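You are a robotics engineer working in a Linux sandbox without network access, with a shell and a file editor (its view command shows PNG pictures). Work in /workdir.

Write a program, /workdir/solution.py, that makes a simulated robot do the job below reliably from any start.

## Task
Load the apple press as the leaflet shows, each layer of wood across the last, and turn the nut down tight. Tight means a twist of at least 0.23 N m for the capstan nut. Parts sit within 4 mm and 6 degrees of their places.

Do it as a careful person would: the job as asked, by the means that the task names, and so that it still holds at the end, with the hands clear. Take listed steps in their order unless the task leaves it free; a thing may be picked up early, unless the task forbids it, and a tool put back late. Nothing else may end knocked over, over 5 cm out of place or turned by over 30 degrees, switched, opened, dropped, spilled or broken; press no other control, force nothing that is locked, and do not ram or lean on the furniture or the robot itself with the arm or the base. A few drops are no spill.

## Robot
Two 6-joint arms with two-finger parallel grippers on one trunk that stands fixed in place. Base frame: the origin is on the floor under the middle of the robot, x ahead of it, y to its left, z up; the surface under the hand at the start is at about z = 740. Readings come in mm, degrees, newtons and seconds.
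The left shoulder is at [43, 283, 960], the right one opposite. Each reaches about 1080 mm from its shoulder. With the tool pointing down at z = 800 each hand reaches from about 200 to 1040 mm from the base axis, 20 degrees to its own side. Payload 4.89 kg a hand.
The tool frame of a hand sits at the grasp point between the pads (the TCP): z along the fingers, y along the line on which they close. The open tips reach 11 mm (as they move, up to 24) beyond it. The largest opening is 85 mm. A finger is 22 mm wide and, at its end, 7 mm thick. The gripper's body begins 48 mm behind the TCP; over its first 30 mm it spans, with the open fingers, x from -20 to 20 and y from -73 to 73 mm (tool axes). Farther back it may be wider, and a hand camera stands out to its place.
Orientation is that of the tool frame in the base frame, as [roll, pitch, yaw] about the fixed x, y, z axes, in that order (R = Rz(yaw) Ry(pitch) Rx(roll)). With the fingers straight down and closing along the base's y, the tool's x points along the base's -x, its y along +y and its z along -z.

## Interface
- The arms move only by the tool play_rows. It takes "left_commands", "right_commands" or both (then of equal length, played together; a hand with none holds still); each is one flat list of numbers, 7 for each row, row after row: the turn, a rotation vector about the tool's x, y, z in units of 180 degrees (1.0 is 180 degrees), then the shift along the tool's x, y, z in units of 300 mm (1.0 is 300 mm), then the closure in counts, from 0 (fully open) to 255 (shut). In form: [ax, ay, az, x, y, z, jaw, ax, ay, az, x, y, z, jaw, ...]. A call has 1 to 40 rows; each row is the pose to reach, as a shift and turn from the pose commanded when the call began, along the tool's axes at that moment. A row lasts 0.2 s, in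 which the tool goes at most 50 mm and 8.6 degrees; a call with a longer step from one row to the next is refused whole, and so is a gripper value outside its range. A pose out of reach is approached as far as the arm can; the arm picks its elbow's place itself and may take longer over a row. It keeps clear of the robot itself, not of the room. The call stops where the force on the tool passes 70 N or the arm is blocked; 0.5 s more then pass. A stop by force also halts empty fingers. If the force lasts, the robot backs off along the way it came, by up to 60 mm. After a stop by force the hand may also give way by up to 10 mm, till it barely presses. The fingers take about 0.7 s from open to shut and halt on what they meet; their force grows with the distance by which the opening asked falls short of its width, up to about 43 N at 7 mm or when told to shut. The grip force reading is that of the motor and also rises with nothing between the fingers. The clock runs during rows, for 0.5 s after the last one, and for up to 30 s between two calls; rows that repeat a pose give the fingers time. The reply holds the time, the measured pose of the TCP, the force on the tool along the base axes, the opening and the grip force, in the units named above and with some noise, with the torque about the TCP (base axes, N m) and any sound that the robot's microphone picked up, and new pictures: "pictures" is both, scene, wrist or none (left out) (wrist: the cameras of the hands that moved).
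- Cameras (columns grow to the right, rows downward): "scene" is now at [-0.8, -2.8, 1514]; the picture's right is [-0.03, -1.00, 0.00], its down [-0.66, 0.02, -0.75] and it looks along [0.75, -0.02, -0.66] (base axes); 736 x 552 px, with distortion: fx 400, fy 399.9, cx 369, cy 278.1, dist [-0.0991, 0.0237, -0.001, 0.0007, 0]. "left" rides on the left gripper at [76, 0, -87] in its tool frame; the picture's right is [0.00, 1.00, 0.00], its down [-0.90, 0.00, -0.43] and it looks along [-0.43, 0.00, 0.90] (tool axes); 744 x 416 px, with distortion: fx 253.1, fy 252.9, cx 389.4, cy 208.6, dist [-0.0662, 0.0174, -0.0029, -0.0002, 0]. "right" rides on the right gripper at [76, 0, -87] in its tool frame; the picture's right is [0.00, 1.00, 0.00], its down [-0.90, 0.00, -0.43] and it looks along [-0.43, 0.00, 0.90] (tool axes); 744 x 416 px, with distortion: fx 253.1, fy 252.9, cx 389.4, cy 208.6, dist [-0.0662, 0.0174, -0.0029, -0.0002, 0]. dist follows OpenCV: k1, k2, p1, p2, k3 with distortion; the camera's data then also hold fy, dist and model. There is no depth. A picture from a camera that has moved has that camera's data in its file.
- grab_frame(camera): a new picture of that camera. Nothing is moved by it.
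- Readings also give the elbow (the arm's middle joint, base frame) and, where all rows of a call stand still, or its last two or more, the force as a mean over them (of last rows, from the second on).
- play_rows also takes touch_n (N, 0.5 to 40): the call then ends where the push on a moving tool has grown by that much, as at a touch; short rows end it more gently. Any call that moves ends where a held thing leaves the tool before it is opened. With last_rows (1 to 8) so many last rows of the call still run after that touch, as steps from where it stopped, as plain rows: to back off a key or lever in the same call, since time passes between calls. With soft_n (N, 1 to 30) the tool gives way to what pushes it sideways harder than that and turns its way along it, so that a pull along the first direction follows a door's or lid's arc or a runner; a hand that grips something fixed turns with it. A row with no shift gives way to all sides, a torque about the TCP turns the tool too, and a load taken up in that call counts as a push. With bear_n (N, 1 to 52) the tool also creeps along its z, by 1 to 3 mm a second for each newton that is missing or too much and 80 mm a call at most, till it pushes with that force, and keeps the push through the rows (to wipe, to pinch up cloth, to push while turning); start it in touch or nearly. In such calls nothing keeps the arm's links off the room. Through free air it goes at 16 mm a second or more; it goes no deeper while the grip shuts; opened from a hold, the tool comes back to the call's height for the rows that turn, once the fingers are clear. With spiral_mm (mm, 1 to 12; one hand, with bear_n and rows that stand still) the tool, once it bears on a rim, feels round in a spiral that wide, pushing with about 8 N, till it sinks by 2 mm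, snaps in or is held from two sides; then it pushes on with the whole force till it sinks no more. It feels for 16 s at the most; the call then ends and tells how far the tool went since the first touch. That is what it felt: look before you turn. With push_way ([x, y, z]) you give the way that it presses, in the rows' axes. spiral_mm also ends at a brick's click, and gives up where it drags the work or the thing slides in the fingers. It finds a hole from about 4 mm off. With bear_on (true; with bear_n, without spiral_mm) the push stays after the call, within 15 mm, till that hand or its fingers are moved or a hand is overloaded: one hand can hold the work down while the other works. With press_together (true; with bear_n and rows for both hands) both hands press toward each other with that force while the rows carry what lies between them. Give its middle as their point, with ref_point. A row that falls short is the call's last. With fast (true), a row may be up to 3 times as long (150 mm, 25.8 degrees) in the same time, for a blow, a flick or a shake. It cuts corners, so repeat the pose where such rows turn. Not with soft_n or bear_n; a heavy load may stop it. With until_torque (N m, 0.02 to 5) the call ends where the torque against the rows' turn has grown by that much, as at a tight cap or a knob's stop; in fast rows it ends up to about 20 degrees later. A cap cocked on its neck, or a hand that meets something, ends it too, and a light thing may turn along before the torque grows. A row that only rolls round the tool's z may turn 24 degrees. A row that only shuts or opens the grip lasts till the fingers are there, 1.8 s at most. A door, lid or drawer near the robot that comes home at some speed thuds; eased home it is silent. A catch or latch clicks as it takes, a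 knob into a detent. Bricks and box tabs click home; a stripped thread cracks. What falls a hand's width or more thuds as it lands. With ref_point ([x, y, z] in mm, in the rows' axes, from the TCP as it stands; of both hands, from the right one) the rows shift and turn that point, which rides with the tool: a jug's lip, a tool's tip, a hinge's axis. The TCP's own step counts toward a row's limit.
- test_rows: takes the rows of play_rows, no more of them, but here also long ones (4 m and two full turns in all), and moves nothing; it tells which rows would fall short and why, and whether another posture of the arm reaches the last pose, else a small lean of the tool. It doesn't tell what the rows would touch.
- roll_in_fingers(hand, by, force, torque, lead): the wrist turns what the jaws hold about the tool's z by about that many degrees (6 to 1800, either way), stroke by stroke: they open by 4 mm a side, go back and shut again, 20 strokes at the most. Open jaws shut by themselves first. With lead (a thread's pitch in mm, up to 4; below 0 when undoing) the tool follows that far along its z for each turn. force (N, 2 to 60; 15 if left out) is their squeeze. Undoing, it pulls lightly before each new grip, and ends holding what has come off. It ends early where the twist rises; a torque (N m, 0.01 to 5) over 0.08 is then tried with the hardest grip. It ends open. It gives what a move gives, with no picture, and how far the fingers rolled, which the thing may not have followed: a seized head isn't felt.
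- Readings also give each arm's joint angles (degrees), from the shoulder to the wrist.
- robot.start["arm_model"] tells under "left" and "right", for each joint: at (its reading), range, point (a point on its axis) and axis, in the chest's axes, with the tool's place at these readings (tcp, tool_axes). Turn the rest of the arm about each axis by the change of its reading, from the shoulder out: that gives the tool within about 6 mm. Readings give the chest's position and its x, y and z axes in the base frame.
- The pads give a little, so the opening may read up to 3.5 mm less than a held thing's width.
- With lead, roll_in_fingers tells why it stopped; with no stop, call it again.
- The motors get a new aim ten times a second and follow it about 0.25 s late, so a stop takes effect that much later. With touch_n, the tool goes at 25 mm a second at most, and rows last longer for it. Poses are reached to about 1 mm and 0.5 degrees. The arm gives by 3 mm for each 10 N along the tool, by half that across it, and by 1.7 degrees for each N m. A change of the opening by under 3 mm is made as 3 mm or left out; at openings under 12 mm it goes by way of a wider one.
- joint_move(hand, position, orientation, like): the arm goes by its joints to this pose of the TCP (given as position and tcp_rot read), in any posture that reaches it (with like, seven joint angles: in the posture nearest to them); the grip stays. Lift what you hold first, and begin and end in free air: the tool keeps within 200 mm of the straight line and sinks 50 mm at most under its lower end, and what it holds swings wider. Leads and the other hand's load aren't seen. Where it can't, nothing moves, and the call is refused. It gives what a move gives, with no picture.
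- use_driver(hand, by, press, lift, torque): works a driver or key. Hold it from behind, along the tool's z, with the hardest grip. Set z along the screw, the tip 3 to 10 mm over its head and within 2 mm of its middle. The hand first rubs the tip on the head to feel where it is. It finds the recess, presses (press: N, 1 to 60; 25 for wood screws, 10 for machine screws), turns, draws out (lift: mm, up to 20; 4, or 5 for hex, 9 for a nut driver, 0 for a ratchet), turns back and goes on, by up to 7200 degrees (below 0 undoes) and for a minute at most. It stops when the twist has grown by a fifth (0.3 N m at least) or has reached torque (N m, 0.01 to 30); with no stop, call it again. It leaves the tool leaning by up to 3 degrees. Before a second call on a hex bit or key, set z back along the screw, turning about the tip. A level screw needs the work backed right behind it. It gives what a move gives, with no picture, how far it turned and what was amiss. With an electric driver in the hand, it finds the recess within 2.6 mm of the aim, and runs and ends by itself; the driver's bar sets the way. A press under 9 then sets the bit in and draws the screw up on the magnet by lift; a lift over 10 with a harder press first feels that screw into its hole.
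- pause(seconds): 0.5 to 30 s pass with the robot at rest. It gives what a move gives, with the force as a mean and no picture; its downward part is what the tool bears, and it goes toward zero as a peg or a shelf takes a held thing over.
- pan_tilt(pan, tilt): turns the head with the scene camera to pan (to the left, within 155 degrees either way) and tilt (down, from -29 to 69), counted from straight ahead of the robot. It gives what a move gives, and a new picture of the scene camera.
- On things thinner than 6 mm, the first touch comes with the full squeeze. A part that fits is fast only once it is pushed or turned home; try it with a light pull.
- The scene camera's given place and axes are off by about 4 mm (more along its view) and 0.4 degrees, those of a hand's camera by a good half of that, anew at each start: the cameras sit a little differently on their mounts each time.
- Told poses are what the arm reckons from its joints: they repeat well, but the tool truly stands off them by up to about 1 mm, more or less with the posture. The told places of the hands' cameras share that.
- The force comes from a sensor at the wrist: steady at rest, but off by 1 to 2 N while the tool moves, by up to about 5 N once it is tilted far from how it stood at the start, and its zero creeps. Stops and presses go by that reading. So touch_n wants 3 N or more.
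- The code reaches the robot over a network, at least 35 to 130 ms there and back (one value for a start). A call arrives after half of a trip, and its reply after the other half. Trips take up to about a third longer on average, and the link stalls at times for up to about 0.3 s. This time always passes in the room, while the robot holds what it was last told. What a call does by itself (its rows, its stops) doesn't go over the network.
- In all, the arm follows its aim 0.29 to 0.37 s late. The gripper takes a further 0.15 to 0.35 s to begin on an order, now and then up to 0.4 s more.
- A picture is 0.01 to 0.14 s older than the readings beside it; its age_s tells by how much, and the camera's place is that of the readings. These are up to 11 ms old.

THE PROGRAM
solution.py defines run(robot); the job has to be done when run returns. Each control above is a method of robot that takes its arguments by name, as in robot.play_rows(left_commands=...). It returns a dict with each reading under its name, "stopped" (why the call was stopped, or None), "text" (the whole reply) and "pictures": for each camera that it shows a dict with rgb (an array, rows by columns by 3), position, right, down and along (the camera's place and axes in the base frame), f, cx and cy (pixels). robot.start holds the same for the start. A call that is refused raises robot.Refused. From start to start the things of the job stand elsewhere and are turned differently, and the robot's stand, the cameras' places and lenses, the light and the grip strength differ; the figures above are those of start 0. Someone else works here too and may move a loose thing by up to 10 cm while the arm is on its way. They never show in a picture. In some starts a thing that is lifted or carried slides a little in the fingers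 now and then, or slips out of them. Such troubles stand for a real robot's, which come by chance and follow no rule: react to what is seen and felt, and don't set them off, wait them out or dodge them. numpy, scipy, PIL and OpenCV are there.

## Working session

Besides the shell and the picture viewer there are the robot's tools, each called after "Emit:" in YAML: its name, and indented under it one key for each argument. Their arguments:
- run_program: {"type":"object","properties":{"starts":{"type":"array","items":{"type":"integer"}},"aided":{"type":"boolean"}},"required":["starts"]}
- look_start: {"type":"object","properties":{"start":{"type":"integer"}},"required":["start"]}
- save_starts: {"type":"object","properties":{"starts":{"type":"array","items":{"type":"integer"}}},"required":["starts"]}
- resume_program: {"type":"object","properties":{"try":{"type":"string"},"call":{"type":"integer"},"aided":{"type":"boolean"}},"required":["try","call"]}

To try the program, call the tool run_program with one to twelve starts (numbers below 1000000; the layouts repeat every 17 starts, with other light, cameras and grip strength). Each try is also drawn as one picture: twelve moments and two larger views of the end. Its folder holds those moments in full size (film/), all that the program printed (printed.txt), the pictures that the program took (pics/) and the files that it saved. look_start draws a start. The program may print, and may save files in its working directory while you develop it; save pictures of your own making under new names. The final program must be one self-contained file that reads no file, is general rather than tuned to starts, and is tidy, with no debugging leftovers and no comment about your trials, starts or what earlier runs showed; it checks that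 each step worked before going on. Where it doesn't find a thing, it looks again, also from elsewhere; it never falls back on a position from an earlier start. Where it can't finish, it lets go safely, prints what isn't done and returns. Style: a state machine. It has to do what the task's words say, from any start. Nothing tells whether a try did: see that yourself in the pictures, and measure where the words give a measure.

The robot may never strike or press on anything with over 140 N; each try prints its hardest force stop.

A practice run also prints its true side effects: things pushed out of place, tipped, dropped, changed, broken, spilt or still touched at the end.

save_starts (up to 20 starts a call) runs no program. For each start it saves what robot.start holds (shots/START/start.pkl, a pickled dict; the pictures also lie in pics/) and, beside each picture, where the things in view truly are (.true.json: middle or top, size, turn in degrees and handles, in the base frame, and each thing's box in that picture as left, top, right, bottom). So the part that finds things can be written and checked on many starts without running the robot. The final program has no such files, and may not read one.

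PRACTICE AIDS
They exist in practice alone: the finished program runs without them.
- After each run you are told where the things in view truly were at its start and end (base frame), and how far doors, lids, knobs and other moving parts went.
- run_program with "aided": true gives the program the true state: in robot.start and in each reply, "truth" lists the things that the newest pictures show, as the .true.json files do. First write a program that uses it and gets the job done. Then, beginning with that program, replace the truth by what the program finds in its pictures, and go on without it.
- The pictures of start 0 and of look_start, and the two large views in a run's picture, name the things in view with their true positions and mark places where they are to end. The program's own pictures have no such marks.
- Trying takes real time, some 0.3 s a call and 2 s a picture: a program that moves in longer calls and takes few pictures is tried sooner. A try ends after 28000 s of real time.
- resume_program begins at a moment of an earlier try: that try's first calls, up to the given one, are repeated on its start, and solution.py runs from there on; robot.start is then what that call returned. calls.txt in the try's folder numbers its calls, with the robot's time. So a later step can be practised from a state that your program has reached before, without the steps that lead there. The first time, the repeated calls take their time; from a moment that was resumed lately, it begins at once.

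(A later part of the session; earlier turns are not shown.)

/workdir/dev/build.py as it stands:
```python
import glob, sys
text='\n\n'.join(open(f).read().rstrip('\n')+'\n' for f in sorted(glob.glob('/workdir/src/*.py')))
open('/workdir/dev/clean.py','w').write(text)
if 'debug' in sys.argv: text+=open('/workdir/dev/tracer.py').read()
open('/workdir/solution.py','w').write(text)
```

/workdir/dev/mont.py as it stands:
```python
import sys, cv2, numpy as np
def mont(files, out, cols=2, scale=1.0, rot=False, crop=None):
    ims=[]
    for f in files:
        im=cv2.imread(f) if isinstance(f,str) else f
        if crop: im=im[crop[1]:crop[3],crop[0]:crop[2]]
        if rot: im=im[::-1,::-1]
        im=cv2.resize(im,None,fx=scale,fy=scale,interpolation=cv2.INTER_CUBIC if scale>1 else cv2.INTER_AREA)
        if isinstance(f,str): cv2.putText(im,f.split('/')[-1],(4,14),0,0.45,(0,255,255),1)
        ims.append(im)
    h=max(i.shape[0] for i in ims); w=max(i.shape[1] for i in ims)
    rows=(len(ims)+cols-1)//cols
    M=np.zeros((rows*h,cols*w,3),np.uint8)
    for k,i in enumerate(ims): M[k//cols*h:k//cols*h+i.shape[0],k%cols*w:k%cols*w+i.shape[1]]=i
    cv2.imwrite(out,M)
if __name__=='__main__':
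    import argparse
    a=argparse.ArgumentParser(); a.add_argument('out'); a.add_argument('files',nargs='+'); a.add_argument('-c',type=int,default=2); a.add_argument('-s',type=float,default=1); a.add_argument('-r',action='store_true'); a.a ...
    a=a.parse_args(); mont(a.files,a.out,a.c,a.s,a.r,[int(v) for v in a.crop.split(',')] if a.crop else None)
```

```bash
cd /workdir && sed -n 331,620p src/70_job.py; cat dev/tracer.py dev/lg.py
```

```text
        if not places:
            return State.SCREW
        if self.attempts > MOST_ATTEMPTS:
            return State.FINISH
        strays = sorted((thing for thing in scene.loose if scene.in_press(thing.middle)),
                        key=lambda thing: -thing.middle[2])
        if len(strays) > 1 or strays and strays[0].shape is not places[0].shape:
            self.transfer, self.place = self.plan_aside(strays[0]), None
        elif strays and strays[0].shape is BAG and self.attempts < 6 and all(
                misfit(strays[0], scene.frame @ places[0].pose) < (14, 4, 1, 5)):
            self.transfer.thing, self.place = strays[0], places[0]
            return State.NUDGE
        else:
            self.plan_placing(strays or [part for part in scene.loose
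                                         if part.shape is places[0].shape], places)
        if not self.transfer:
            raise Setback(f'no way is found to take the {(strays or places)[0].shape.name}')
        return State.APPROACH

    def plan_aside(self, part):
        spots = resting_places(part.shape, self.scene.things)
        return plan_transfer(self.arms, part, spots, TABLE + 60, self.scene.things, self.shunned)

    def plan_placing(self, parts, places):
        """Plan a transfer into the press or, if none is good, to a spot that is handier."""
        scene = self.scene
        plans = {(i, j): plan_transfer(self.arms, part, lookalikes(part.shape, scene.frame @ place.pose),
                                       OVER_SPINDLE + 10, scene.things, self.shunned)
                 for i, part in enumerate(parts) for j, place in enumerate(places)}
        costs = {pair: min(plan.cost, AWKWARD) if plan else AWKWARD for pair, plan in plans.items()}
        i, j = min(costs, key=lambda pair: 1.01 * costs[pair] + costs.get((1 - pair[0], 1 - pair[1]), 0))
        self.transfer, self.place = plans[i, j], places[j]
        detour = costs[i, j] >= AWKWARD and self.plan_aside(parts[i])
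        if detour and (not self.transfer or detour.cost + 10 < self.transfer.cost):
            self.transfer, self.place = detour, None
        elif self.transfer:
            self.transfer.target = shift(*-scene.pan.pose[:3, 3]) @ self.transfer.target

    # States: moving a part

    def approach(self):
        """Come to the part and see that it and its neighbours still lie as they did."""
        scene, arm, thing, grip = self.scene, self.transfer.arm, self.transfer.thing, self.transfer.grip
        self.suspect = thing.middle
        hover = backed(thing.pose @ grip.pose, STANDOFF)
        if np.isfinite(arm.strain(hover)) and crowding(arm, [hover], OPEN, scene.things) < 1:
            self.travel(arm, hover)
            views = [arm.look()]
        else:
            views = self.look_at(thing.middle, 220, arms=[arm])
        seen = fit(thing, views, scene.things, (2.5, 2.5, 1.5, 2, 2, 3))
        if seen.match < 0.4 or math.dist(seen.middle, thing.middle) > 4:
            raise Setback(f'the {thing.shape.name} is not where it was')
        for other in scene.loose:
            if apart(other.pose, thing.pose) < 260 and scene.has_gone(other, views):
                self.suspect = other.middle
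                raise Setback(f'a {other.shape.name} is not where it was')
        if math.dist(seen.middle, thing.middle) < 1.5:
            seen = fit(seen, thing.views + views, scene.things, (2, 2, 2, 3, 3, 2))
        thing.pose, thing.views = seen.pose, seen.views
        self.shunned.append(grip)
        if not np.isfinite(picking_cost(arm, thing, grip, scene.things)):
            return State.CHOOSE
        return State.GRASP

    def grasp(self):
        arm, thing, grip = self.transfer.arm, self.transfer.thing, self.transfer.grip
        tool = thing.pose @ grip.pose
        self.travel(arm, backed(tool, 45), grip.opening)
        arm.grip(grip.opening)
        if arm.feel(tool) and apart(arm.pose, tool) > 2.5:
            raise Setback(f'the fingers met something on the way to the {thing.shape.name}')
        if thing.shape is WASHER:
            self.feel_for_ground(tool, grip)
        arm.grip(0)
        if abs(arm.width - grip.width) > 3.5 + grip.askew / 4:
            raise Setback(f'the {thing.shape.name} is not between the fingers')
        self.scene.loose.remove(thing)
        self.load, self.retries = Thing(thing.shape, inverse(arm.pose) @ thing.pose), 0
        self.lift_clear()
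        return State.CARRY if self.place else State.SET_ASIDE

    def feel_for_ground(self, tool, grip):
        """Bring the fingers to where, once shut, they just clear what a thin part lies on."""
        growth = fingertip(grip.width) - fingertip(grip.opening)
        self.arm.feel(backed(tool, -growth - 3.5), step=1, touch=4)
        self.arm.move(backed(self.arm.pose, growth + 1))

    def carry(self):
        """Bring the part over the spindle, and see it and the pan in one picture."""
        arm, hover = self.arm, self.hover()
        if math.dist(arm.pose[:2, 3], hover[:2, 3]) > 40:
            self.travel(arm, shift(*(self.load.shape.radius + 30) * arm.homeward(hover)) @ hover)
            self.measure_load(arm.look())
        hover = self.hover()
        arm.move(raised(arm.pose, max(hover[2, 3] - arm.pose[2, 3], 0)))
        if arm.feel(hover):
            raise Setback(f'the {self.load.shape.name} met something over the press')
        view = arm.look()
        if not self.scene.follow_press([view], [self.measure_load(view)]):
            raise Setback('the pan is not where it was')
        return State.LOWER

    def lower(self):
        """Let the part down by touch, and set it right if it did not arrive as it should."""
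        arm, shape = self.arm, self.load.shape
        for _ in range(4):
            tool = self.aim()
            part = tool @ self.load.pose
            outside = shift(*1.5 * (shape is BOARD) * part[:3, 1]) @ tool
            height, tip = arm.pose[2, 3] - tool[2, 3], OVER_SPINDLE - part[2, 3]
            arm.move(raised(outside, height), step=5)
            stages = [(outside, tip + 2, 5), (outside, tip - 8, 2), (outside, 6, 5), (tool, -2, 2)]
            for way, level, step in stages:
                if -3 < level < height - 1 and arm.feel(raised(way, level), step):
                    break
            view = arm.look()
            across, high, twist, tilt = misfit(self.measure_load(view), part)
            if across < 1.6 and twist < 2.5 and tilt < 5 and high < (11 if shape is BAG else 3):
                return State.RELEASE
            self.lift(5)
        raise Setback(f'the {shape.name} does not go down')

    def release(self):
        thing = Thing(self.load.shape, self.arm.pose @ self.load.pose)
        self.scene.loose.append(thing)
        self.transfer.thing, self.suspect = thing, thing.middle
        self.let_go()
        return State.CHECK

    def check(self):
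        """See where the part came to lie, and that those under it have stayed in their places."""
        scene, thing, views = self.scene, self.transfer.thing, []
        thing.pose = shift(*thing.pose[:2, 3], (scene.frame @ self.place.pose)[2, 3]) \
            @ turn(Z, yaw_of(thing.pose))
        for spread in ((3, 3, 0.5, 1, 1, 3), (5, 5, 3, 4, 4, 6)):
            views += self.look_at(scene.pan.middle + 60 * Z, 230, arms=[self.arm], earlier=views)
            if not scene.follow_press(views):
                raise Setback('the pan is not where it was')
            seen = fit(thing, views, scene.things, spread)
            if seen.match > 0.45 and (thing.shape is BAG or scene.lies_at(seen, self.place, False)):
                break
        thing.pose, thing.views = seen.pose, views
        if seen.match < 0.4:
            raise Setback(f'the {thing.shape.name} is not seen at its place')
        if not scene.review_stack(views):
            raise Setback('a part has left its place')
        return State.CHOOSE

    def nudge(self):
        """Push a bag to the middle with the shut fingers."""
        bag, centre = self.transfer.thing, self.scene.pan.middle
        x, y, _ = bag.middle - centre
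        side = shift(*centre[:2], bag.pose[2, 3]) @ turn(Z, math.degrees(math.atan2(y, x)))
        options = []
        for arm, (lean, radius), flip in itertools.product(self.arms, NUDGES, (90, 270)):
            end = backed(side @ shift(radius, 0, 13) @ turn(Y, lean) @ turn(Z, flip) @ DOWN, fingertip(0))
            start = shift(*(math.hypot(x, y) + 6) * side[:3, 0]) @ end
            above = raised(start, 70)
            cost = (arm.strain(end) + arm.strain(above) - lean / 4 + 3 * (arm is not self.arm)
                    + crowding(arm, [start, raised(start, 35), above], 0, self.scene.things))
            options.append((cost, arm, above, start, end))
        cost, arm, above, start, end = min(options, key=lambda option: option[0])
        if not np.isfinite(cost):
            raise Setback('the bag cannot be pushed to the middle')
        self.travel(arm, above, 0)
        arm.grip(0)
        if not arm.feel(start):
            arm.feel(end, step=1.5, touch=10)
            bag.pose = shift(-x, -y) @ bag.pose
            arm.move(start, step=5)
        self.rise()
        return State.CHECK

    def set_aside(self):
        """Put the held part down on a free patch, by touch, and look for it afresh."""
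        arm, load, things = self.arm, self.load, self.scene.things
        spots = resting_places(load.shape, things) + [self.transfer.thing.pose]
        costs = [arm.strain(tool) + arm.strain(raised(tool, 50))
                 + placing_cost(arm, raised(tool, 3), arm.width, things)
                 for tool in np.array(spots) @ inverse(load.pose)]
        costs[-1] += AWKWARD
        spot = spots[np.argmin(costs)]
        self.travel(arm, raised(spot @ inverse(load.pose), 50))
        self.put_down()
        self.scene.loose.append(Thing(load.shape, spot))
        self.suspect = spot[:3, 3]
        return State.SEARCH

    def put_down(self):
        """Lower the held part straight down until it meets something, and let it go."""
        self.arm.feel(raised(self.arm.pose, TABLE + 20 - self.arm.pose[2, 3]), step=2.5)
        self.let_go()

    # States: the nut

    @property
    def nut(self):
        return self.scene.stack[PLACES[-1]]

    def grip_nut(self, wanted):
        """Take the nut for a stroke of up to the wanted angle. Gives the angle that is free."""
        scene, nut, self.suspect = self.scene, self.nut, self.nut.middle
        arm, grip, angle = plan_stroke(self.arms, nut, scene.things, wanted)
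        self.travel(arm, backed(nut.pose @ grip.pose, WITHDRAW + 4), grip.opening)
        seen = fit(nut, [arm.look()], scene.things, (0.5, 0.5, 2, 1, 1, 5))
        if seen.match < 0.4:
            raise Setback('the nut is not seen on the spindle')
        nut.pose = shift(*scene.pan.pose[:2, 3], seen.pose[2, 3]) @ turn(Z, yaw_of(seen.pose))
        tool = nut.pose @ grip.pose
        arm.move(backed(tool, WITHDRAW))
        if arm.feel(tool) and apart(arm.pose, tool) > 2.5:
            raise Setback('the fingers met something on the way to the nut')
        arm.idle_torque = arm.torque_about(scene.pan.middle)
        arm.grip(0)
        if abs(arm.width - grip.width) > 3.5:
            raise Setback('the nut is not between the fingers')
        return angle

    def turn_nut(self, angle, press=0.0, rests=0, **options):
        """Turn the gripped nut clockwise about the spindle, following the thread down."""
        arm, start = self.arm, self.arm.pose
        steps = np.linspace(0, angle, math.ceil(angle / 7.5) + 1)[1:].tolist() + [angle] * rests
        stopped = arm.play([nudged(start, np.r_[0, 0, -press - THREAD_PITCH * step / 360, 0, 0, -step],
                                   self.scene.pan.middle) for step in steps], **options)
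        sunk = THREAD_PITCH * angle / 360 * (not stopped)
        self.nut.pose = raised(self.nut.pose, -sunk) @ turn(Z, yaw_of(arm.pose @ inverse(start)))
        return stopped

    def screw(self):
        """One stroke of the nut on its way down."""
        self.strokes += 1
        if self.strokes > MOST_STROKES:
            return State.FINISH
        angle = self.grip_nut(335)
        height = self.nut.pose[2, 3] - self.scene.pan.pose[2, 3]
        stopped = self.turn_nut(angle, press=1.2 * (height > NUT_ON_TIP - 3), until_torque=SEATED)
        self.let_go()
        return State.TIGHTEN if stopped and height < NUT_SEAT + 5 else State.SCREW

    def tighten(self):
        """Turn on in small steps until the twist that remains at rest is high enough."""
        arm_angle = self.grip_nut(120)
        for _ in range(int(arm_angle / 4)):
            self.turn_nut(4, rests=5)
            twist = self.arm.torque_about(self.scene.pan.middle) - self.arm.idle_torque
            if twist >= TIGHT:
                self.tight = True
                print(f'The nut is tight, at {twist:.2f} N m.')
                break
        self.let_go()
        return State.FINISH if self.tight else State.SCREW

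    # States: setbacks and the end

    def recover(self):
        """Come clear after a setback: try again with what is still held, or look what happened."""
        arm = self.arm
        if self.load and arm.width > 4:
            self.lift_clear()
            self.retries += 1
            again = self.place and self.retries < 2 and self.attempts < MOST_ATTEMPTS
            return State.CARRY if again else State.SET_ASIDE
        if self.load:
            self.suspect, self.load = (arm.pose @ self.load.pose)[:3, 3], None
        if arm.width < OPEN - 5:
            self.let_go()
        if self.tight or self.attempts > MOST_ATTEMPTS:
            return State.FINISH
        return State.SURVEY if self.suspect is None else State.SEARCH

    def finish(self):
        with suppress(Setback):
            if self.load:
                self.put_down()
        for arm in (self.arm, *self.arms):
            with suppress(Setback):
                self.travel(arm, arm.home)
        if not self.tight:
            left = [f'placing a {place.shape.name}' for place in PLACES if place not in self.scene.stack]
            print('Not done:', ', '.join(left + ['tightening the nut']))
        return State.DONE


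def run(robot):
    Job(robot).run()


# ---- development tracer (appended by dev/build.py debug; never in the final file) ----
import os as _os, pickle as _pickle, time as _time, traceback as _tb, io as _io
_log = open('log.txt', 'w', buffering=1)
_S = dict(calls=0, truth=None, fresh=False, t=0.0)
def say(*a): print(*a, file=_log)
def _r(v, n=1): return np.round(np.asarray(v, float), n).tolist()
def _pose(p): return f'{_r(p[:3, 3])} yaw {yaw_of(p):.1f} tilt {tilt_of(p):.1f}'
_NAMES = {'apple press pan': 'pan', 'slatted cage': 'cage', 'pomace bag': 'bag', 'half-moon board': 'half-moon board',
          'press block': 'block', 'cross beam': 'beam', 'iron washer': 'washer', 'capstan nut': 'nut'}
def _vs(thing):
    ts = [t for t in _S['truth'] or [] if _NAMES.get(t['name']) == thing.shape.name]
    if not ts: return ''
    c = carry(thing.pose, np.array([[0, 31.5 if thing.shape is BOARD else 0, thing.shape.height / 2]]))[0]
    t = min(ts, key=lambda t: np.linalg.norm(c - t['centre']))
    yaw = t['yaw'] + (90 if thing.shape is BLOCK else 0)
    dy = wrapped(yaw_of(thing.pose) - yaw, thing.shape.period) if thing.shape in (BOARD, BLOCK, BEAM, NUT) else 0
    return f" | ERR {_r(c - t['centre'])} dyaw {dy:.1f} true tilt {t['tilt']}"
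class _Robot:
    def __init__(s, robot): s._r = robot; s.start = robot.start; s.Refused = robot.Refused
    def __getattr__(s, name):
        f = getattr(s._r, name)
        def call(**kw):
            _S['calls'] += 1
            try: r = f(**kw)
            except s.Refused as e:
                say(f"  #{_S['calls']} {name} REFUSED {e}"); raise
            if r.get('pictures') and 'truth' in r: _S['truth'] = r['truth']['things'] if isinstance(r['truth'], dict) else r['truth']
            for _cam, _pic in (r.get('pictures') or {}).items():
                _d = {k: (np.asarray(v).tolist() if k != 'model' else v) for k, v in _pic.items() if k != 'rgb'}
                _d['jpg'] = cv2.imencode('.jpg', _pic['rgb'][..., 2::-1], [1, 96, cv2.IMWRITE_JPEG_SAMPLING_FACTOR, cv2.IMWRITE_JPEG_SAMPLING_FACTOR_444])[1].tobytes()
                _d.update(truth=_S['truth'], camera=_cam, width=_S.get('w' + _cam, 85))
                _pickle.dump(_d, open(f"view_{_S['calls']:04d}.pkl", 'wb'))
            for _h in ('left', 'right'):
                if _h + '_grip_width' in r: _S['w' + _h] = r[_h + '_grip_width']
            side = next((h for h in ('left', 'right') if h + '_commands' in kw or kw.get('camera') == h or kw.get('hand') == h), None)
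            opts = {k: v for k, v in kw.items() if 'commands' not in k and k != 'pictures'}
            n = len(kw.get(f'{side}_commands', [])) // 7
            line = f"  #{_S['calls']} t{r.get('t', 0):.0f} {name[:4]} {n or ''} {opts or ''}"
            if side and name != 'grab_frame':
                line += f" {side[0]} {r[side + '_position']} {r[side + '_tcp_rot']} w{r[side + '_grip_width']} F{r.get(side + '_mean force', r[side + '_wrist_force'])} T{r[side + '_torque']}"
            extra = [l for l in r['text'].split('\n') if not l.startswith(('t:', 'left_', 'right_', 'chest', 'head', 'left joint', 'right joint', 'picture', 'truth', 'stops so far')) and l.strip()]
            if name != 'grab_frame' and extra: line += ' !! ' + ' / '.join(extra)[:300]
            say(line)
            return r
        return call
_fit = fit
def fit(thing, views, others, spread, *a, **k):
    out = _fit(thing, views, others, spread, *a, **k)
    import sys
    caller = sys._getframe(1).f_code.co_name
    if caller == 'find_parts' or not caller.startswith(('find', '<')):
        say(f'    fit[{caller}] {thing.shape.name} n{len(views)} m{out.match:.2f} moved {_r(out.middle - thing.middle)} {_pose(out.pose)}{_vs(out)}')
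    return out
_SHAPES = {v.name: v for v in list(globals().values()) if isinstance(v, Shape)}
class _P(_pickle.Pickler):
    def persistent_id(s, o):
        if isinstance(o, Shape): return ('shape', o.name)
        if isinstance(o, View): return ('view',)
        if isinstance(o, Place): return ('place', PLACES.index(o))
        if isinstance(o, _Robot): return ('robot',)
        if isinstance(o, State): return ('state', o.name)
        if type(o).__name__ in ('Thing', 'Arm', 'Grip', 'Transfer', 'Scene') and id(o) not in s.busy:
            return None
    def reducer_override(s, o):
        if isinstance(o, type) and o.__name__ in ('Thing', 'Arm', 'Grip', 'Transfer', 'Scene'):
            return (str, ('class:' + o.__name__,))
        if type(o).__name__ in ('Thing', 'Arm', 'Grip', 'Transfer', 'Scene'):
            import types
            return (types.SimpleNamespace, (), dict(vars(o), _cls=type(o).__name__))
        return NotImplemented
def _snapshot(job, state):
    with open(f"state_{_S['calls']:04d}_{state.name}.pkl", 'wb') as f:
        p = _P(f); p.busy = set(); p.dump((dict(vars(job)), state))
def _restore(path, robot):
    class U(_pickle.Unpickler):
        def persistent_load(s, k):
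            return {'shape': lambda: _SHAPES[k[1]], 'view': lambda: None, 'place': lambda: PLACES[k[1]], 'robot': lambda: robot, 'state': lambda: State[k[1]]}[k[0]]()
    fields, state = U(open(path, 'rb')).load()
    seen = {}
    def conv(o):
        if id(o) in seen: return seen[id(o)]
        if hasattr(o, '_cls'):
            new = seen[id(o)] = object.__new__(globals()[o._cls])
            for k, v in vars(o).items():
                if k != '_cls': setattr(new, k, [] if k == 'views' else conv(v))
            return new
        if isinstance(o, list): return [conv(x) for x in o]
        if isinstance(o, tuple): return tuple(conv(x) for x in o)
        if isinstance(o, dict): return {k: conv(x) for k, x in o.items()}
        return o
    return conv(fields), state
def _wrap(state):
    inner = getattr(Job, state.name.lower())
    def method(self):
        c0 = _time.process_time()
        say(f"== {state.name} at call {_S['calls']}")
        if state.name in ('CHOOSE', 'CARRY', 'CHECK', 'SCREW', 'TIGHTEN', 'RECOVER', 'SEARCH', 'APPROACH', 'SET_ASIDE', 'SURVEY'):
            try: _snapshot(self, state)
            except Exception as e: say('snapshot failed', repr(e))
        try: out = inner(self)
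        except Setback as e:
            say('** SETBACK', e); raise
        if state.name in ('SURVEY', 'SEARCH'):
            say('   mounts', [_r(a.error, 2) for a in self.arms])
            for t in self.scene.things: say(f'   have {t.shape.name} m{t.match:.2f} {_pose(t.pose)}')
        if state.name == 'CHOOSE' and out is State.APPROACH:
            t = self.transfer
            say(f'   plan {t.thing.shape.name} {t.arm.side} cost {t.cost:.1f} place {self.place and PLACES.index(self.place)} grip at {_r(t.grip.pose[:3, 3])} lean {180 - tilt_of(t.grip.pose):.0f} askew {t.grip.askew} open {t.grip.opening}')
        if _time.process_time() - c0 > 3: say(f'   cpu {_time.process_time() - c0:.0f} s')
        return out
    setattr(Job, state.name.lower(), method)
for _state in State:
    if _state is not State.DONE: _wrap(_state)
def run(robot):
    robot = _Robot(robot)
    try:
        if robot.start.get('t', 0) > 0:
            path = open('/workdir/dev/resume.txt').read().strip()
            fields, state = _restore(path, robot)
            _S['calls'] = int(_os.path.basename(path).split('_')[1])
            robot.start = dict(_pickle.load(open('/workdir/shots/0/start.pkl', 'rb')), **robot.start)
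            job = Job(robot); vars(job).update(fields)
            job.run(state)
        else:
            Job(robot).run()
    except Exception:
        say(_tb.format_exc()); raise
import sys,re
# lg.py RUN FROM TO [all]: compact log between calls
run,a,b=sys.argv[1],int(sys.argv[2]),int(sys.argv[3]); full=len(sys.argv)>4; n=0; last=None
for l in open(f'/workdir/runs/{run}/log.txt'):
    m=re.match(r'\s+#(\d+)',l)
    if m: n=int(m.group(1))
    if not a<=n<=b or 'grab' in l or 'has_gone' in l or l.startswith('   have'): continue
    if m and not full and 'stopped' not in l and 'heard' not in l: continue
    if 'fit[measure_load' in l and last and 'fit[measure_load' in last: last=None; continue
    last=l
    l=re.sub(r"\{'touch_n': ([\d.]+)\}",r'T\1',l); l=re.sub(r' at call| play|true |; the commanded pose is now the measured one|stopped in row \d+ \(\w+ hand\):','',l).replace(', ',',').replace('half-moon board','half').replace('measure_load','load').replace('follow_press','fp')
    print(l.strip()[:165])
```

```bash
cd /workdir && ls runs | tail -8; for r in 17 23 27 33; do echo "--- $r"; grep -E "fit\[approach\]" runs/016_start$r/log.txt | sed -E 's/ +fit\[approach\] //; s/moved \[[^]]*\] \[[^]]*\] yaw [-0-9.]+//; s/half-moon board/half/; s/, /,/g; s/true tilt/tt/' | awk '{printf "%s; ", $0} END {print ""}' | cut -c1-1500; done
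```

```text
015_start0
015_start10
015_start16
015_start6
016_start17
016_start23
016_start27
016_start33
--- 17
bag n1 m0.63  tilt 0.8 | ERR [0.3,0.6,0.3] dyaw 0.0 tt 0; bag n4 m0.64  tilt 0.2 | ERR [0.4,1.3,-0.1] dyaw 0.0 tt 0; bag n1 m0.61  tilt 1.0 | ERR [-1.0,0.8,-0.9] dyaw 0.0 tt 0; bag n4 m0.60  tilt 0.5 | ERR [-0.2,0.9,-1.4] dyaw 0.0 tt 0; cage n1 m0.69  tilt 5.7 | ERR [0.8,0.3,0.0] dyaw 0.0 tt 6; half n1 m0.74  tilt 7.1 | ERR [0.6,0.9,-0.2] dyaw 0.6 tt 8; half n4 m0.72  tilt 6.8 | ERR [0.3,1.2,0.9] dyaw 0.8 tt 8; half n1 m0.69  tilt 0.4 | ERR [0.0,0.5,0.3] dyaw -0.1 tt 0; half n4 m0.72  tilt 0.5 | ERR [0.0,0.7,0.5] dyaw 0.0 tt 0; block n1 m0.85  tilt 0.7 | ERR [-0.3,1.2,-0.4] dyaw 0.3 tt 0; block n4 m0.78  tilt 0.6 | ERR [-0.3,1.2,0.0] dyaw 0.2 tt 0; block n1 m0.85  tilt 1.9 | ERR [0.2,0.7,-1.1] dyaw 0.1 tt 0; block n4 m0.73  tilt 1.5 | ERR [-0.3,1.1,-0.4] dyaw 0.2 tt 0; block n1 m0.83  tilt 0.8 | ERR [-0.4,1.5,0.1] dyaw 0.3 tt 0; beam n1 m0.75  tilt 1.4 | ERR [-2.1,1.0,0.3] dyaw -0.0 tt 0; washer n1 m0.75  tilt 2.7 | ERR [-0.8,1.2,0.8] dyaw 0.0 tt 0; washer n1 m0.79  tilt 1.4 | ERR [0.2,2.0,0.3] dyaw 0.0 tt 0; nut n1 m0.54  tilt 2.7 | ERR [-0.5,-0.1,0.1] dyaw -0.4 tt 0; 
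--- 23
bag n1 m0.60  tilt 0.8 | ERR [1.1,-0.5,0.1] dyaw 0.0 tt 0; bag n4 m0.61  tilt 1.0 | ERR [0.8,-0.7,0.4] dyaw 0.0 tt 0; bag n1 m0.62  tilt 0.4 | ERR [1.2,-1.8,-0.6] dyaw 0.0 tt 0; bag n4 m0.65  tilt 0.6 | ERR [1.5,-1.2,-0.8] dyaw 0.0 tt 0; cage n1 m0.70  tilt 0.1 | ERR [1.4,-1.0,0.4] dyaw 0.0 tt 0; cage n4 m0.63  tilt 0.1 | ERR [1.1,-0.7,0.6] dyaw 0.0 tt 0; half n1 m0.72  tilt 1.5 | ERR [1.9,-0.2,0.0] dyaw -0.0 tt 0; half n4 m0.66  tilt 1.1 | ERR [1.2,-0.7,-0.2] dyaw -0.1 tt 0; half n1 m0.69  tilt 1.9 | ERR [1.4,0.3,-0.2] dyaw -0.7 tt 0; block n1 m0.83  tilt 1.4 | ERR [0.4,-0.5,-0.2] dyaw 0.6 tt 0; block n1 m0.83  tilt 3.2 | ERR [-0.8,-0.4,1.2] dyaw 0.2 tt 0; block n1 m0.83  tilt 2.7 | ERR [0.6,-0.9,0.3] dyaw 0.2 tt 0; block n1 m0.77  tilt 1.7 | ERR [-0.0,-0.2,0.6] dyaw 0.6 tt 0; beam n1 m0.85  tilt 2.3 | ERR [-1.6,0.3,0.5] dyaw -0.1 tt 0; washer n1 m0.68  tilt 0.7 | ERR [-0.1,-0.8,1.9] dyaw 0.0 tt 0; nut n1 m0.59  tilt 1.7 | ERR [0.9,-0.5,0.2] dyaw 0.1 tt 0; 
--- 27
bag n1 m0.57  tilt 0.6 | ERR [0.1,-0.5,0.4] dyaw 0.0 tt 0; bag n4 m0.60  tilt 0.9 | ERR [-0.0,0.2,0.5] dyaw 0.0 tt 0; bag n1 m0.64  tilt 0.7 | ERR [-0.1,-0.9,-1.4] dyaw 0.0 tt 0; bag n4 m0.65  tilt 0.3 | ERR [-0.3,-0.3,-0.7] dyaw 0.0 tt 0; cage n1 m0.79  tilt 6.0 | ERR [-0.3,-0.0,-1.1] dyaw 0.0 tt 5; cage n3 m0.62  tilt 5.5 | ERR [-0.8,-0.3,-0.7] dyaw 0.0 tt 5; half n1 m0.65  tilt 6.7 | ERR [-0.1,0.3,-0.9] dyaw 0.4 tt 8; half n1 m0.73  tilt 1.2 | ERR [-1.7,1.6,-1.1] dyaw -0.4 tt 0; half n1 m0.73  tilt 1.4 | ERR [-1.5,1.7,0.4] dyaw -0.3 tt 0; half n4 m0.69  tilt 0.6 | ERR [-1.2,1.1,1.8] dyaw -0.4 tt 0; half n1 m0.70  tilt 0.6 | ERR [0.1,0.6,-0.7] dyaw -0.2 tt 0; half n4 m0.71  tilt 0.5 | ERR [-0.2,1.1,0.2] dyaw 0.0 tt 0; block n1 m0.85  tilt 0.4 | ERR [-0.3,0.5,-0.2] dyaw 0.3 tt 0; block n4 m0.76  tilt 1.0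 | ERR [-1.0,0.7,-0.1] dyaw 0.4 tt 0; block n1 m0.86  tilt 0.5 | ERR [-0.5,0.3,0.0] dyaw -0.4 tt 0; block n4 m0.79  tilt 0.8 | ERR [-0.9,0.6,0.6] dyaw -0.5 tt 0; beam n1 m0.79  tilt 1.4 | ERR [-1.3,0.8,-0.4] dyaw -0.1 tt 0; beam n4 m0.74  tilt 1.6 | ERR [-1.2,0.6,0.2] dyaw -0.1 tt 0; washer n1 m0.70  tilt 1.3 | ERR [-2.0,1.2,-2.0] dyaw 0.0 tt 0; washer n1 m0.77  tilt 2.4 | ERR [-0.1,-0.8,-0.3] dyaw 0.0 tt 0; nut n1 m0.60  tilt 2.5 | ERR [-1.4,0.0,1.9] dyaw -0.3 tt 0; nut n4 m0.57  tilt 2.5 | ERR [-1.1,0.3,1.1] dyaw 0.1 tt 0; 
--- 33
bag n1 m0.63  tilt 0.5 | ERR [1.3,0.3,-0.6] dyaw 0.0 tt 0; bag n4 m0.65  tilt 0.6 | ERR [0.8,-0.1,-0.3] dyaw 0.0 tt 0; bag n1 m0.65  tilt 0.5 | ERR [-0.0,-2.5,-0.5] dyaw 0.0 tt 0; cage n1 m0.70  tilt 5.3 | ERR [0.6,0.1,-0.9] dyaw 0.0 tt 5; cage n4 m0.65  tilt 5.3 | ERR [0.6,-0.2,-0.6] dyaw 0.0 tt 5; half n1 m0.66  tilt 0.8 | ERR [-0.4,-0.2,-0.7] dyaw -0.4 tt 0; half n1 m0.74  tilt 0.5 | ERR [-0.6,-0.6,-0.6] dyaw -0.1 tt 0; block n1 m0.87  tilt 0.7 | ERR [-0.0,-1.5,-0.9] dyaw 0.1 tt 0; block n4 m0.80  tilt 0.6 | ERR [-0.8,-1.1,-0.4] dyaw 0.1 tt 0; block n1 m0.86  tilt 0.5 | ERR [0.0,-0.3,-1.3] dyaw -0.5 tt 0; block n4 m0.78  tilt 0.5 | ERR [-0.5,-0.7,-0.7] dyaw -0.6 tt 0; beam n1 m0.82  tilt 17.5 | ERR [-0.4,-2.1,-1.5] dyaw -0.2 tt 18; beam n4 m0.78  tilt 17.8 | ERR [-0.3,-1.8,-1.1] dyaw -0.2 tt 18; beam n1 m0.14  tilt 1.8 | ERR [-114.7,508.4,-0.8] dyaw -10.0 tt 90; beam n1 m0.58  tilt 0.4 | ERR [-169.2,202.8,142.9] dyaw 83.9 tt 90; beam n1 m0.59  tilt 3.0 | ERR [-168.4,203.7,144.3] dyaw 83.4 tt 90; 
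```

```bash
cd /workdir && python3 dev/lg.py 016_start17 30 125 | grep -v "fit\[fp\]" | cut -c1-150 | head -70; cat w/t3.py | head -40; cat dev/data.py
```

```text
mounts [[0.3,0.41,-1.05,-0.14,-0.18,0.2,0.08,0.13,0.5],[-3.08,-0.14,0.56,-0.04,0.4,-0.46,-0.02,0.12,-0.28]]
cpu 16 s
== CHOOSE 30
plan bag left cost 6.9 place 0 grip at [-41.3,23.8,34.5] lean 18 askew 0 open 60
== APPROACH 30
fit[approach] bag n1 m0.63 moved [0.1,-1.1,0.4] [650.2,188.7,749.8] yaw 29.8 tilt 0.8 | ERR [0.3,0.6,0.3] dyaw 0.0 tilt 0
fit[approach] bag n4 m0.64 moved [0.0,0.7,-0.5] [650.3,189.2,749.4] yaw 29.5 tilt 0.2 | ERR [0.4,1.3,-0.1] dyaw 0.0 tilt 0
== GRASP 33
== CARRY 38
fit[load] bag n1 m0.59 moved [0.2,0.1,-0.1] [646.9,18.0,959.8] yaw -33.2 tilt 1.9 | ERR [0.4,0.8,-0.7] dyaw 0.0 tilt 1
fit[load] bag n1 m0.61 moved [0.3,0.3,0.3] [725.0,-34.1,961.9] yaw -33.5 tilt 1.4 | ERR [0.6,-0.0,-0.6] dyaw 0.0 tilt 0
== LOWER 43
#48 t92 5 T5.0 l [703.7,7.5,818.1] [-160.7,0.0,-153.5] w48.4 F[0.3,-1.5,-1.0] T[0.22,-0.02,0.05] !!  the force on the tool changed by as much as was a
fit[load] bag n1 m0.63 moved [-0.6,-0.3,0.8] [725.8,-35.2,785.8] yaw -33.0 tilt 2.8 | ERR [0.2,0.3,-0.7] dyaw 0.0 tilt 3
== RELEASE 49
== CHECK 52
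fit[check] bag n1 m0.62 moved [2.1,-2.2,-0.2] [728.2,-38.1,779.7] yaw -33.4 tilt 0.3 | ERR [0.3,0.0,0.2] dyaw 0.0 tilt 0
== CHOOSE 54
== NUDGE 54
== CHECK 60
fit[check] bag n1 m0.67 moved [0.1,1.2,-0.4] [729.1,-38.4,779.6] yaw -32.9 tilt 0.2 | ERR [0.2,1.6,0.1] dyaw 0.0 tilt 0
== CHOOSE 62
plan bag right cost 7.8 place 1 grip at [-46.0,12.3,34.5] lean 18 askew 0 open 60
== APPROACH 62
fit[approach] bag n1 m0.61 moved [-1.2,-0.2,-0.6] [803.7,-389.3,748.6] yaw 30.0 tilt 1.0 | ERR [-1.0,0.8,-0.9] dyaw 0.0 tilt 0
fit[approach] bag n4 m0.60 moved [0.9,0.0,-0.4] [804.7,-389.2,748.1] yaw 30.2 tilt 0.5 | ERR [-0.2,0.9,-1.4] dyaw 0.0 tilt 0
== GRASP 65
== CARRY 70
fit[load] bag n1 m0.61 moved [-0.8,-1.1,0.4] [641.0,-90.3,960.3] yaw 86.8 tilt 0.6 | ERR [-0.1,1.9,-1.2] dyaw 0.0 tilt 0
fit[load] bag n1 m0.61 moved [0.3,-0.2,-0.2] [727.4,-46.4,960.6] yaw 86.8 tilt 1.3 | ERR [-0.9,1.8,-1.9] dyaw 0.0 tilt 0
== LOWER 75
fit[load] bag n1 m0.60 moved [-0.1,-0.1,0.3] [725.6,-46.3,811.6] yaw 86.0 tilt 0.6 | ERR [-0.4,1.9,-1.9] dyaw 0.0 tilt 0
== RELEASE 81
== CHECK 84
fit[check] bag n1 m0.62 moved [0.3,0.2,-0.3] [724.8,-46.6,812.6] yaw 86.1 tilt 0.4 | ERR [-1.1,1.3,0.1] dyaw 0.0 tilt 0
== CHOOSE 86
== NUDGE 86
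== CHECK 92
fit[check] bag n1 m0.61 moved [-0.5,-2.2,-0.6] [726.7,-42.5,812.4] yaw 85.4 tilt 0.6 | ERR [-1.1,1.5,-0.1] dyaw 0.0 tilt 0
== CHOOSE 94
== NUDGE 94
== CHECK 100
fit[check] bag n1 m0.61 moved [-0.5,-2.1,-0.6] [726.6,-42.4,812.4] yaw 85.4 tilt 0.5 | ERR [-1.3,1.6,-0.1] dyaw 0.0 tilt 0
== CHOOSE 102
plan cage left cost 4.0 place 2 grip at [-69.1,-20.3,93.5] lean 0 askew 0 open 28
== APPROACH 102
fit[approach] cage n1 m0.69 moved [1.0,-1.3,-0.5] [824.7,385.6,747.7] yaw 7.9 tilt 5.7 | ERR [0.8,0.3,0.0] dyaw 0.0 tilt 6
== GRASP 105
== CARRY 110
fit[load] cage n1 m0.49 moved [-0.5,0.2,-1.3] [627.7,18.2,968.4] yaw -110.8 tilt 1.8 | ERR [-0.3,-0.9,2.9] dyaw 0.0 tilt 1
fit[load] cage n1 m0.69 moved [0.4,0.1,0.1] [727.5,-40.5,968.4] yaw -109.9 tilt 0.2 | ERR [0.6,0.6,-0.1] dyaw 0.0 tilt 0
== LOWER 115
fit[load] cage n1 m0.64 moved [-0.3,-0.3,0.2] [729.1,-39.7,779.9] yaw -109.9 tilt 0.2 | ERR [0.1,1.2,-0.6] dyaw 0.0 tilt 0
== RELEASE 121
== CHECK 124
import re,sys,numpy as np
for run in sys.argv[1:]:
    L=open(f'/workdir/runs/{run}/log.txt').read().split('\n'); n=0; pend=[]; st=''
    for i,l in enumerate(L):
        m=re.match(r'\s+#(\d+)',l)
        if m: n=int(m.group(1))
        if l.startswith('=='): st=l.split()[1]
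        if 'fit[measure_load' in l and 'fit[measure_load' in L[i-1]:
            def P(l):
                m=re.search(r'\] (.*) n1 m([\d.]+) moved (\[.*?\]).*tilt ([\d.]+) \| ERR (\[.*?\]) dyaw ([-\d.]+) true tilt ([\d.]+)',l)
                return m.group(1)[:5],float(m.group(2)),np.array(eval(m.group(3))),float(m.group(4)),np.array(eval(m.group(5))),float(m.group(6)),float(m.group(7))
            a,b=P(L[i-1]),P(l); c=b if b[1]>a[1]+0.04 else a
            if np.linalg.norm(c[4])>3.2 or np.linalg.norm(c[2])>2.8:
                print(run[-2:],n,st[:3],a[0],'m',a[1],b[1],'moved',a[2],'ERR',a[4],b[4],'tilt',a[3],b[3],a[6])
import json, glob, numpy as np, cv2, os, sys
sys.path.insert(0,'/workdir'); sys.path.insert(0,'/workdir/dev')
def pic(stem):
    stem=stem.replace('.png','').replace('.json','')
    d=json.load(open(stem+'.json')); d['rgb']=cv2.imread(stem+'.png')[...,::-1].copy(); return d
def survey_dir(k): return '/workdir/runs/%s_start%d/pics/'%('008' if k<12 else '009',k)
def truth(k):
    out=[]
    for f in sorted(glob.glob('/workdir/shots/%d/pics/*.true.json'%k)):
        for t in json.load(open(f))['things']:
            if not any(o['name']==t['name'] and o['centre']==t['centre'] for o in out): out.append(t)
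    return out
import pickle
import clean as S
from clean import *
NAMES={'apple press pan':'PAN','slatted cage':'CAGE','pomace bag':'BAG','half-moon board':'BOARD','press block':'BLOCK','cross beam':'BEAM','iron washer':'WASHER','capstan nut':'NUT','block board':'SLATE','cage board':'SLATE','apple press leaflet':'LEAFLET'}
def true_thing(t):
    sh=getattr(S,NAMES[t['name']]); c=np.array(t['centre'],float); yaw=t['yaw']
    if sh is S.PAN: yaw-=135
    if sh is S.BLOCK: yaw+=90
    if sh is S.LEAFLET: yaw-=90
    P=shift(*c)@turn(Z,yaw)@shift(0,-31.5 if sh is S.BOARD else 0,-t['size'][2]/2)
    th=Thing(sh,P); th.tilt=t['tilt']; th.raw=t; return th
def true_things(k): return [true_thing(t) for t in truth(k) if t['name'] in NAMES]
CAM=shift(75.6,0,-86.7); CAM[:3,:3]=np.array([[0,1,0],[-0.9028,0,-0.43],[-0.43,0,0.9028]]).T
def view(stem,mount=None,w=85):
    d=pic(stem); mount=np.zeros(9) if mount is None else mount
    if 'scene' in stem: v=View(d,mount)
    else:
        t=View(d,mount).told; v=View(d,mount,t@inverse(CAM),w)
    v.name=stem; v.rgb=d['rgb']; return v
def survey(k,mounts=None):
    mounts=mounts or {h:np.zeros(9) for h in('left','right','scene')}
    V=[]
    for f in sorted(glob.glob(survey_dir(k)+'*.png')):
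        b=os.path.basename(f)
        if b.startswith('000'): continue
        h=b[4:-4]; V.append(view(f,mounts[h],30 if b.startswith('012') else 85)); V[-1].hand=h
    return V,mounts
def overlay(v,things,others=(),scale=3,pad=25,crop=True,rot=True,mask=False,size=None):
    tr=[Trace(t,v,[o for o in others if o is not t],3) for t in things]
    px=np.vstack([t.pixels for t in tr])
    if len(px)==0: return np.zeros((10,10,3),np.uint8)
    lo=np.maximum(px.min(0)-pad,0).astype(int) if crop else np.zeros(2,int); hi=np.minimum(px.max(0)+pad,v.rgb.shape[1::-1]).astype(int) if crop else np.array(v.rgb.shape[1::-1])
    if size: scale=size/max(hi-lo)
    im=v.rgb[...,::-1].copy()
    if mask: im[v.free==0]=im[v.free==0]//2+np.array([90,40,0],np.uint8)
    im=cv2.resize(im[lo[1]:hi[1],lo[0]:hi[0]],None,fx=scale,fy=scale,interpolation=cv2.INTER_CUBIC)
    for p in px: cv2.circle(im,tuple(np.round(((p-lo+0.5)*scale-0.5)*8).astype(int)),8,(0,255,0),-1,cv2.LINE_AA,3)
    return np.ascontiguousarray(im[::-1,::-1]) if rot and 'scene' not in getattr(v,'name','') else im
from mont import mont
def true_mounts(k):
    M=pickle.load(open('/workdir/dev/mounts2_0.5.pkl','rb')); f=np.r_[np.ones(6),-np.ones(3)]; return {'left':M[k,'left']*f,'right':M[k,'right']*f,'scene':np.zeros(9)}
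def tensor(v):
    gx=cv2.Sobel(v.image/100,cv2.CV_32F,1,0,ksize=1)/2; gy=cv2.Sobel(v.image/100,cv2.CV_32F,0,1,ksize=1)/2
    return np.dstack([(gx*gx-gy*gy).sum(-1),2*(gx*gy).sum(-1)])
class FakeRobot:
    class Refused(Exception): pass
    def __init__(s,k): s.start=pickle.load(open('/workdir/shots/%d/start.pkl'%k,'rb'))
SHAPES={v.name:v for v in vars(S).values() if isinstance(v,Shape)}
def world(k): return [Thing(SHAPES[n],p,m) for n,p,m in pickle.load(open('/workdir/dev/world%d.pkl'%k,'rb'))]
```

```bash
cd /workdir && ls runs/016_start17 | grep -v state_ | head -20; ls runs/016_start17/pics | wc -l; ls runs/016_start33/pics | tail -30 | tr '\n' ' '; cat runs/016_start17/printed.txt | tail -5; python3 dev/lg.py 016_start33 330 480 | cut -c1-170 | head -40; du -sh runs; df -h /workdir | tail -1
```

```text
calls.txt
film
film.png
log.txt
pics
printed.txt
solution.py
180
428_right.json 428_right.png 433_scene.json 433_scene.png 435_left.json 435_left.png 437_left.json 437_left.png 439_left.json 439_left.png 441_left.json 441_left.png 443_left.json 443_left.png 445_left.json 445_left.png 448_right.json 448_right.png 450_right.json 450_right.png 452_right.json 452_right.png 454_right.json 454_right.png 456_right.json 456_right.png 458_right.json 458_right.png 461_right.json 461_right.png The beam is in its place.
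carry: stopped in row 4 (right hand): the held thing left the tool; the commanded pose is now the measured one
The washer is in its place.
The nut is in its place.
The nut is tight, at 0.37 N m.
fit[review_stack] cage n3 m0.71 moved [0.2,-1.0,-0.3] [808.5,-79.9,779.5] yaw -30.5 tilt 0.2 | ERR [0.4,-0.9,-0.0] dyaw 0.0 tilt 0
fit[review_stack] half n3 m0.66 moved [0.2,-0.7,0.0] [807.1,-78.5,846.3] yaw 84.4 tilt 1.2 | ERR [-0.4,-0.6,-0.1] dyaw 0.4 tilt 0
fit[review_stack] block n3 m0.78 moved [0.2,-0.3,-0.5] [804.3,-109.0,871.4] yaw 174.5 tilt 0.9 | ERR [0.3,-0.9,-0.7] dyaw -0.5 tilt 0
fit[review_stack] block n3 m0.77 moved [0.5,-0.2,-0.5] [809.8,-50.5,871.3] yaw -5.8 tilt 0.8 | ERR [-0.2,-0.3,-0.7] dyaw 0.2 tilt 0
fit[find_parts] nut n3 m0.70 moved [-0.4,0.7,-0.2] [679.3,-301.2,749.7] yaw 90.0 tilt 1.4 | ERR [-0.7,-0.8,-0.3] dyaw 0.0 tilt 0
fit[find_parts] washer n3 m0.84 moved [-0.8,1.1,0.3] [716.3,-407.1,753.5] yaw -0.3 tilt 10.9 | ERR [-1.6,-0.5,-1.0] dyaw 0.0 tilt 12
mounts [[0.57,-1.05,-0.1,-0.02,0.06,-0.17,0.17,-0.43,-0.13],[1.77,-0.02,-1.96,-0.04,0.2,-0.06,-0.77,0.35,-0.89]]
cpu 8 s
== CHOOSE 355
** SETBACK no way is found to take the beam
== RECOVER 355
== SURVEY 355
fit[review_stack] cage n3 m0.72 moved [0.4,-1.1,-1.0] [809.1,-80.2,778.8] yaw -30.5 tilt 0.2 | ERR [1.0,-1.2,-0.7] dyaw 0.0 tilt 0
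fit[review_stack] half n3 m0.66 moved [-0.1,-0.7,0.2] [807.1,-78.9,846.3] yaw 84.1 tilt 0.5 | ERR [-0.3,-0.7,0.0] dyaw 0.1 tilt 0
fit[review_stack] block n3 m0.78 moved [0.7,-0.7,-1.6] [805.2,-109.7,870.2] yaw 174.4 tilt 1.4 | ERR [1.3,-1.5,-1.8] dyaw -0.6 tilt 0
fit[review_stack] block n3 m0.78 moved [0.4,-0.4,-1.0] [810.1,-50.7,870.8] yaw -5.8 tilt 0.4 | ERR [0.1,-0.7,-1.2] dyaw 0.2 tilt 0
fit[find_parts] beam n3 m0.23 moved [-4.2,6.0,-0.5] [884.9,-116.5,779.0] yaw -179.1 tilt 4.1 | ERR [-88.0,164.8,32.0] dyaw 89.9 tilt 90
fit[find_parts] nut n3 m0.70 moved [0.2,-0.6,0.5] [679.6,-301.9,750.2] yaw 89.6 tilt 1.8 | ERR [-0.5,-1.4,0.2] dyaw -0.4 tilt 0
fit[find_parts] washer n3 m0.84 moved [0.6,-0.6,0.5] [716.9,-407.8,754.1] yaw -0.2 tilt 12.8 | ERR [-1.0,-1.1,-0.5] dyaw 0.0 tilt 12
** SETBACK a beam is not found
== RECOVER 384
== SURVEY 384
fit[review_stack] cage n3 m0.76 moved [0.6,-1.4,-0.4] [809.3,-81.3,779.4] yaw -30.5 tilt 0.2 | ERR [1.1,-2.2,-0.1] dyaw 0.0 tilt 0
fit[review_stack] half n3 m0.66 moved [0.8,-1.2,-0.1] [807.8,-80.1,846.0] yaw 84.3 tilt 0.4 | ERR [0.4,-1.9,-0.2] dyaw 0.3 tilt 0
fit[review_stack] block n3 m0.83 moved [0.3,-0.7,-0.4] [804.6,-110.4,871.4] yaw 174.5 tilt 0.9 | ERR [0.7,-2.2,-0.6] dyaw -0.5 tilt 0
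fit[review_stack] block n3 m0.71 moved [1.8,-0.2,-2.3] [811.5,-51.2,869.6] yaw -5.7 tilt 0.4 | ERR [1.5,-1.3,-2.4] dyaw 0.3 tilt 0
fit[find_parts] nut n3 m0.71 moved [0.4,-0.6,0.0] [680.3,-302.3,750.3] yaw 89.7 tilt 1.8 | ERR [-0.1,-2.0,0.3] dyaw -0.3 tilt 0
fit[find_parts] washer n3 m0.83 moved [0.7,-1.0,-1.4] [717.6,-408.8,752.7] yaw 0.0 tilt 11.9 | ERR [-0.3,-2.1,-1.9] dyaw 0.0 tilt 12
mounts [[0.57,-1.05,-0.1,-0.02,0.06,-0.17,0.17,-0.43,-0.13],[1.77,-0.02,-1.96,-0.04,0.2,-0.06,-0.77,0.35,-0.89]]
cpu 11 s
== CHOOSE 413
plan beam right cost 8.7 place 7 grip at [14.9,-0.0,33.2] lean 12 askew 0 open 50
== APPROACH 413
fit[approach] beam n1 m0.59 moved [3.1,-0.5,-0.2] [804.7,-78.8,891.3] yaw 174.4 tilt 3.0 | ERR [-168.4,203.7,144.3] dyaw 83.4 tilt 90
== GRASP 415
** SETBACK the beam is not between the fingers
== RECOVER 419
== FINISH 422
837M	runs
/dev/vda        252G  2.3G   79G   3% /
```

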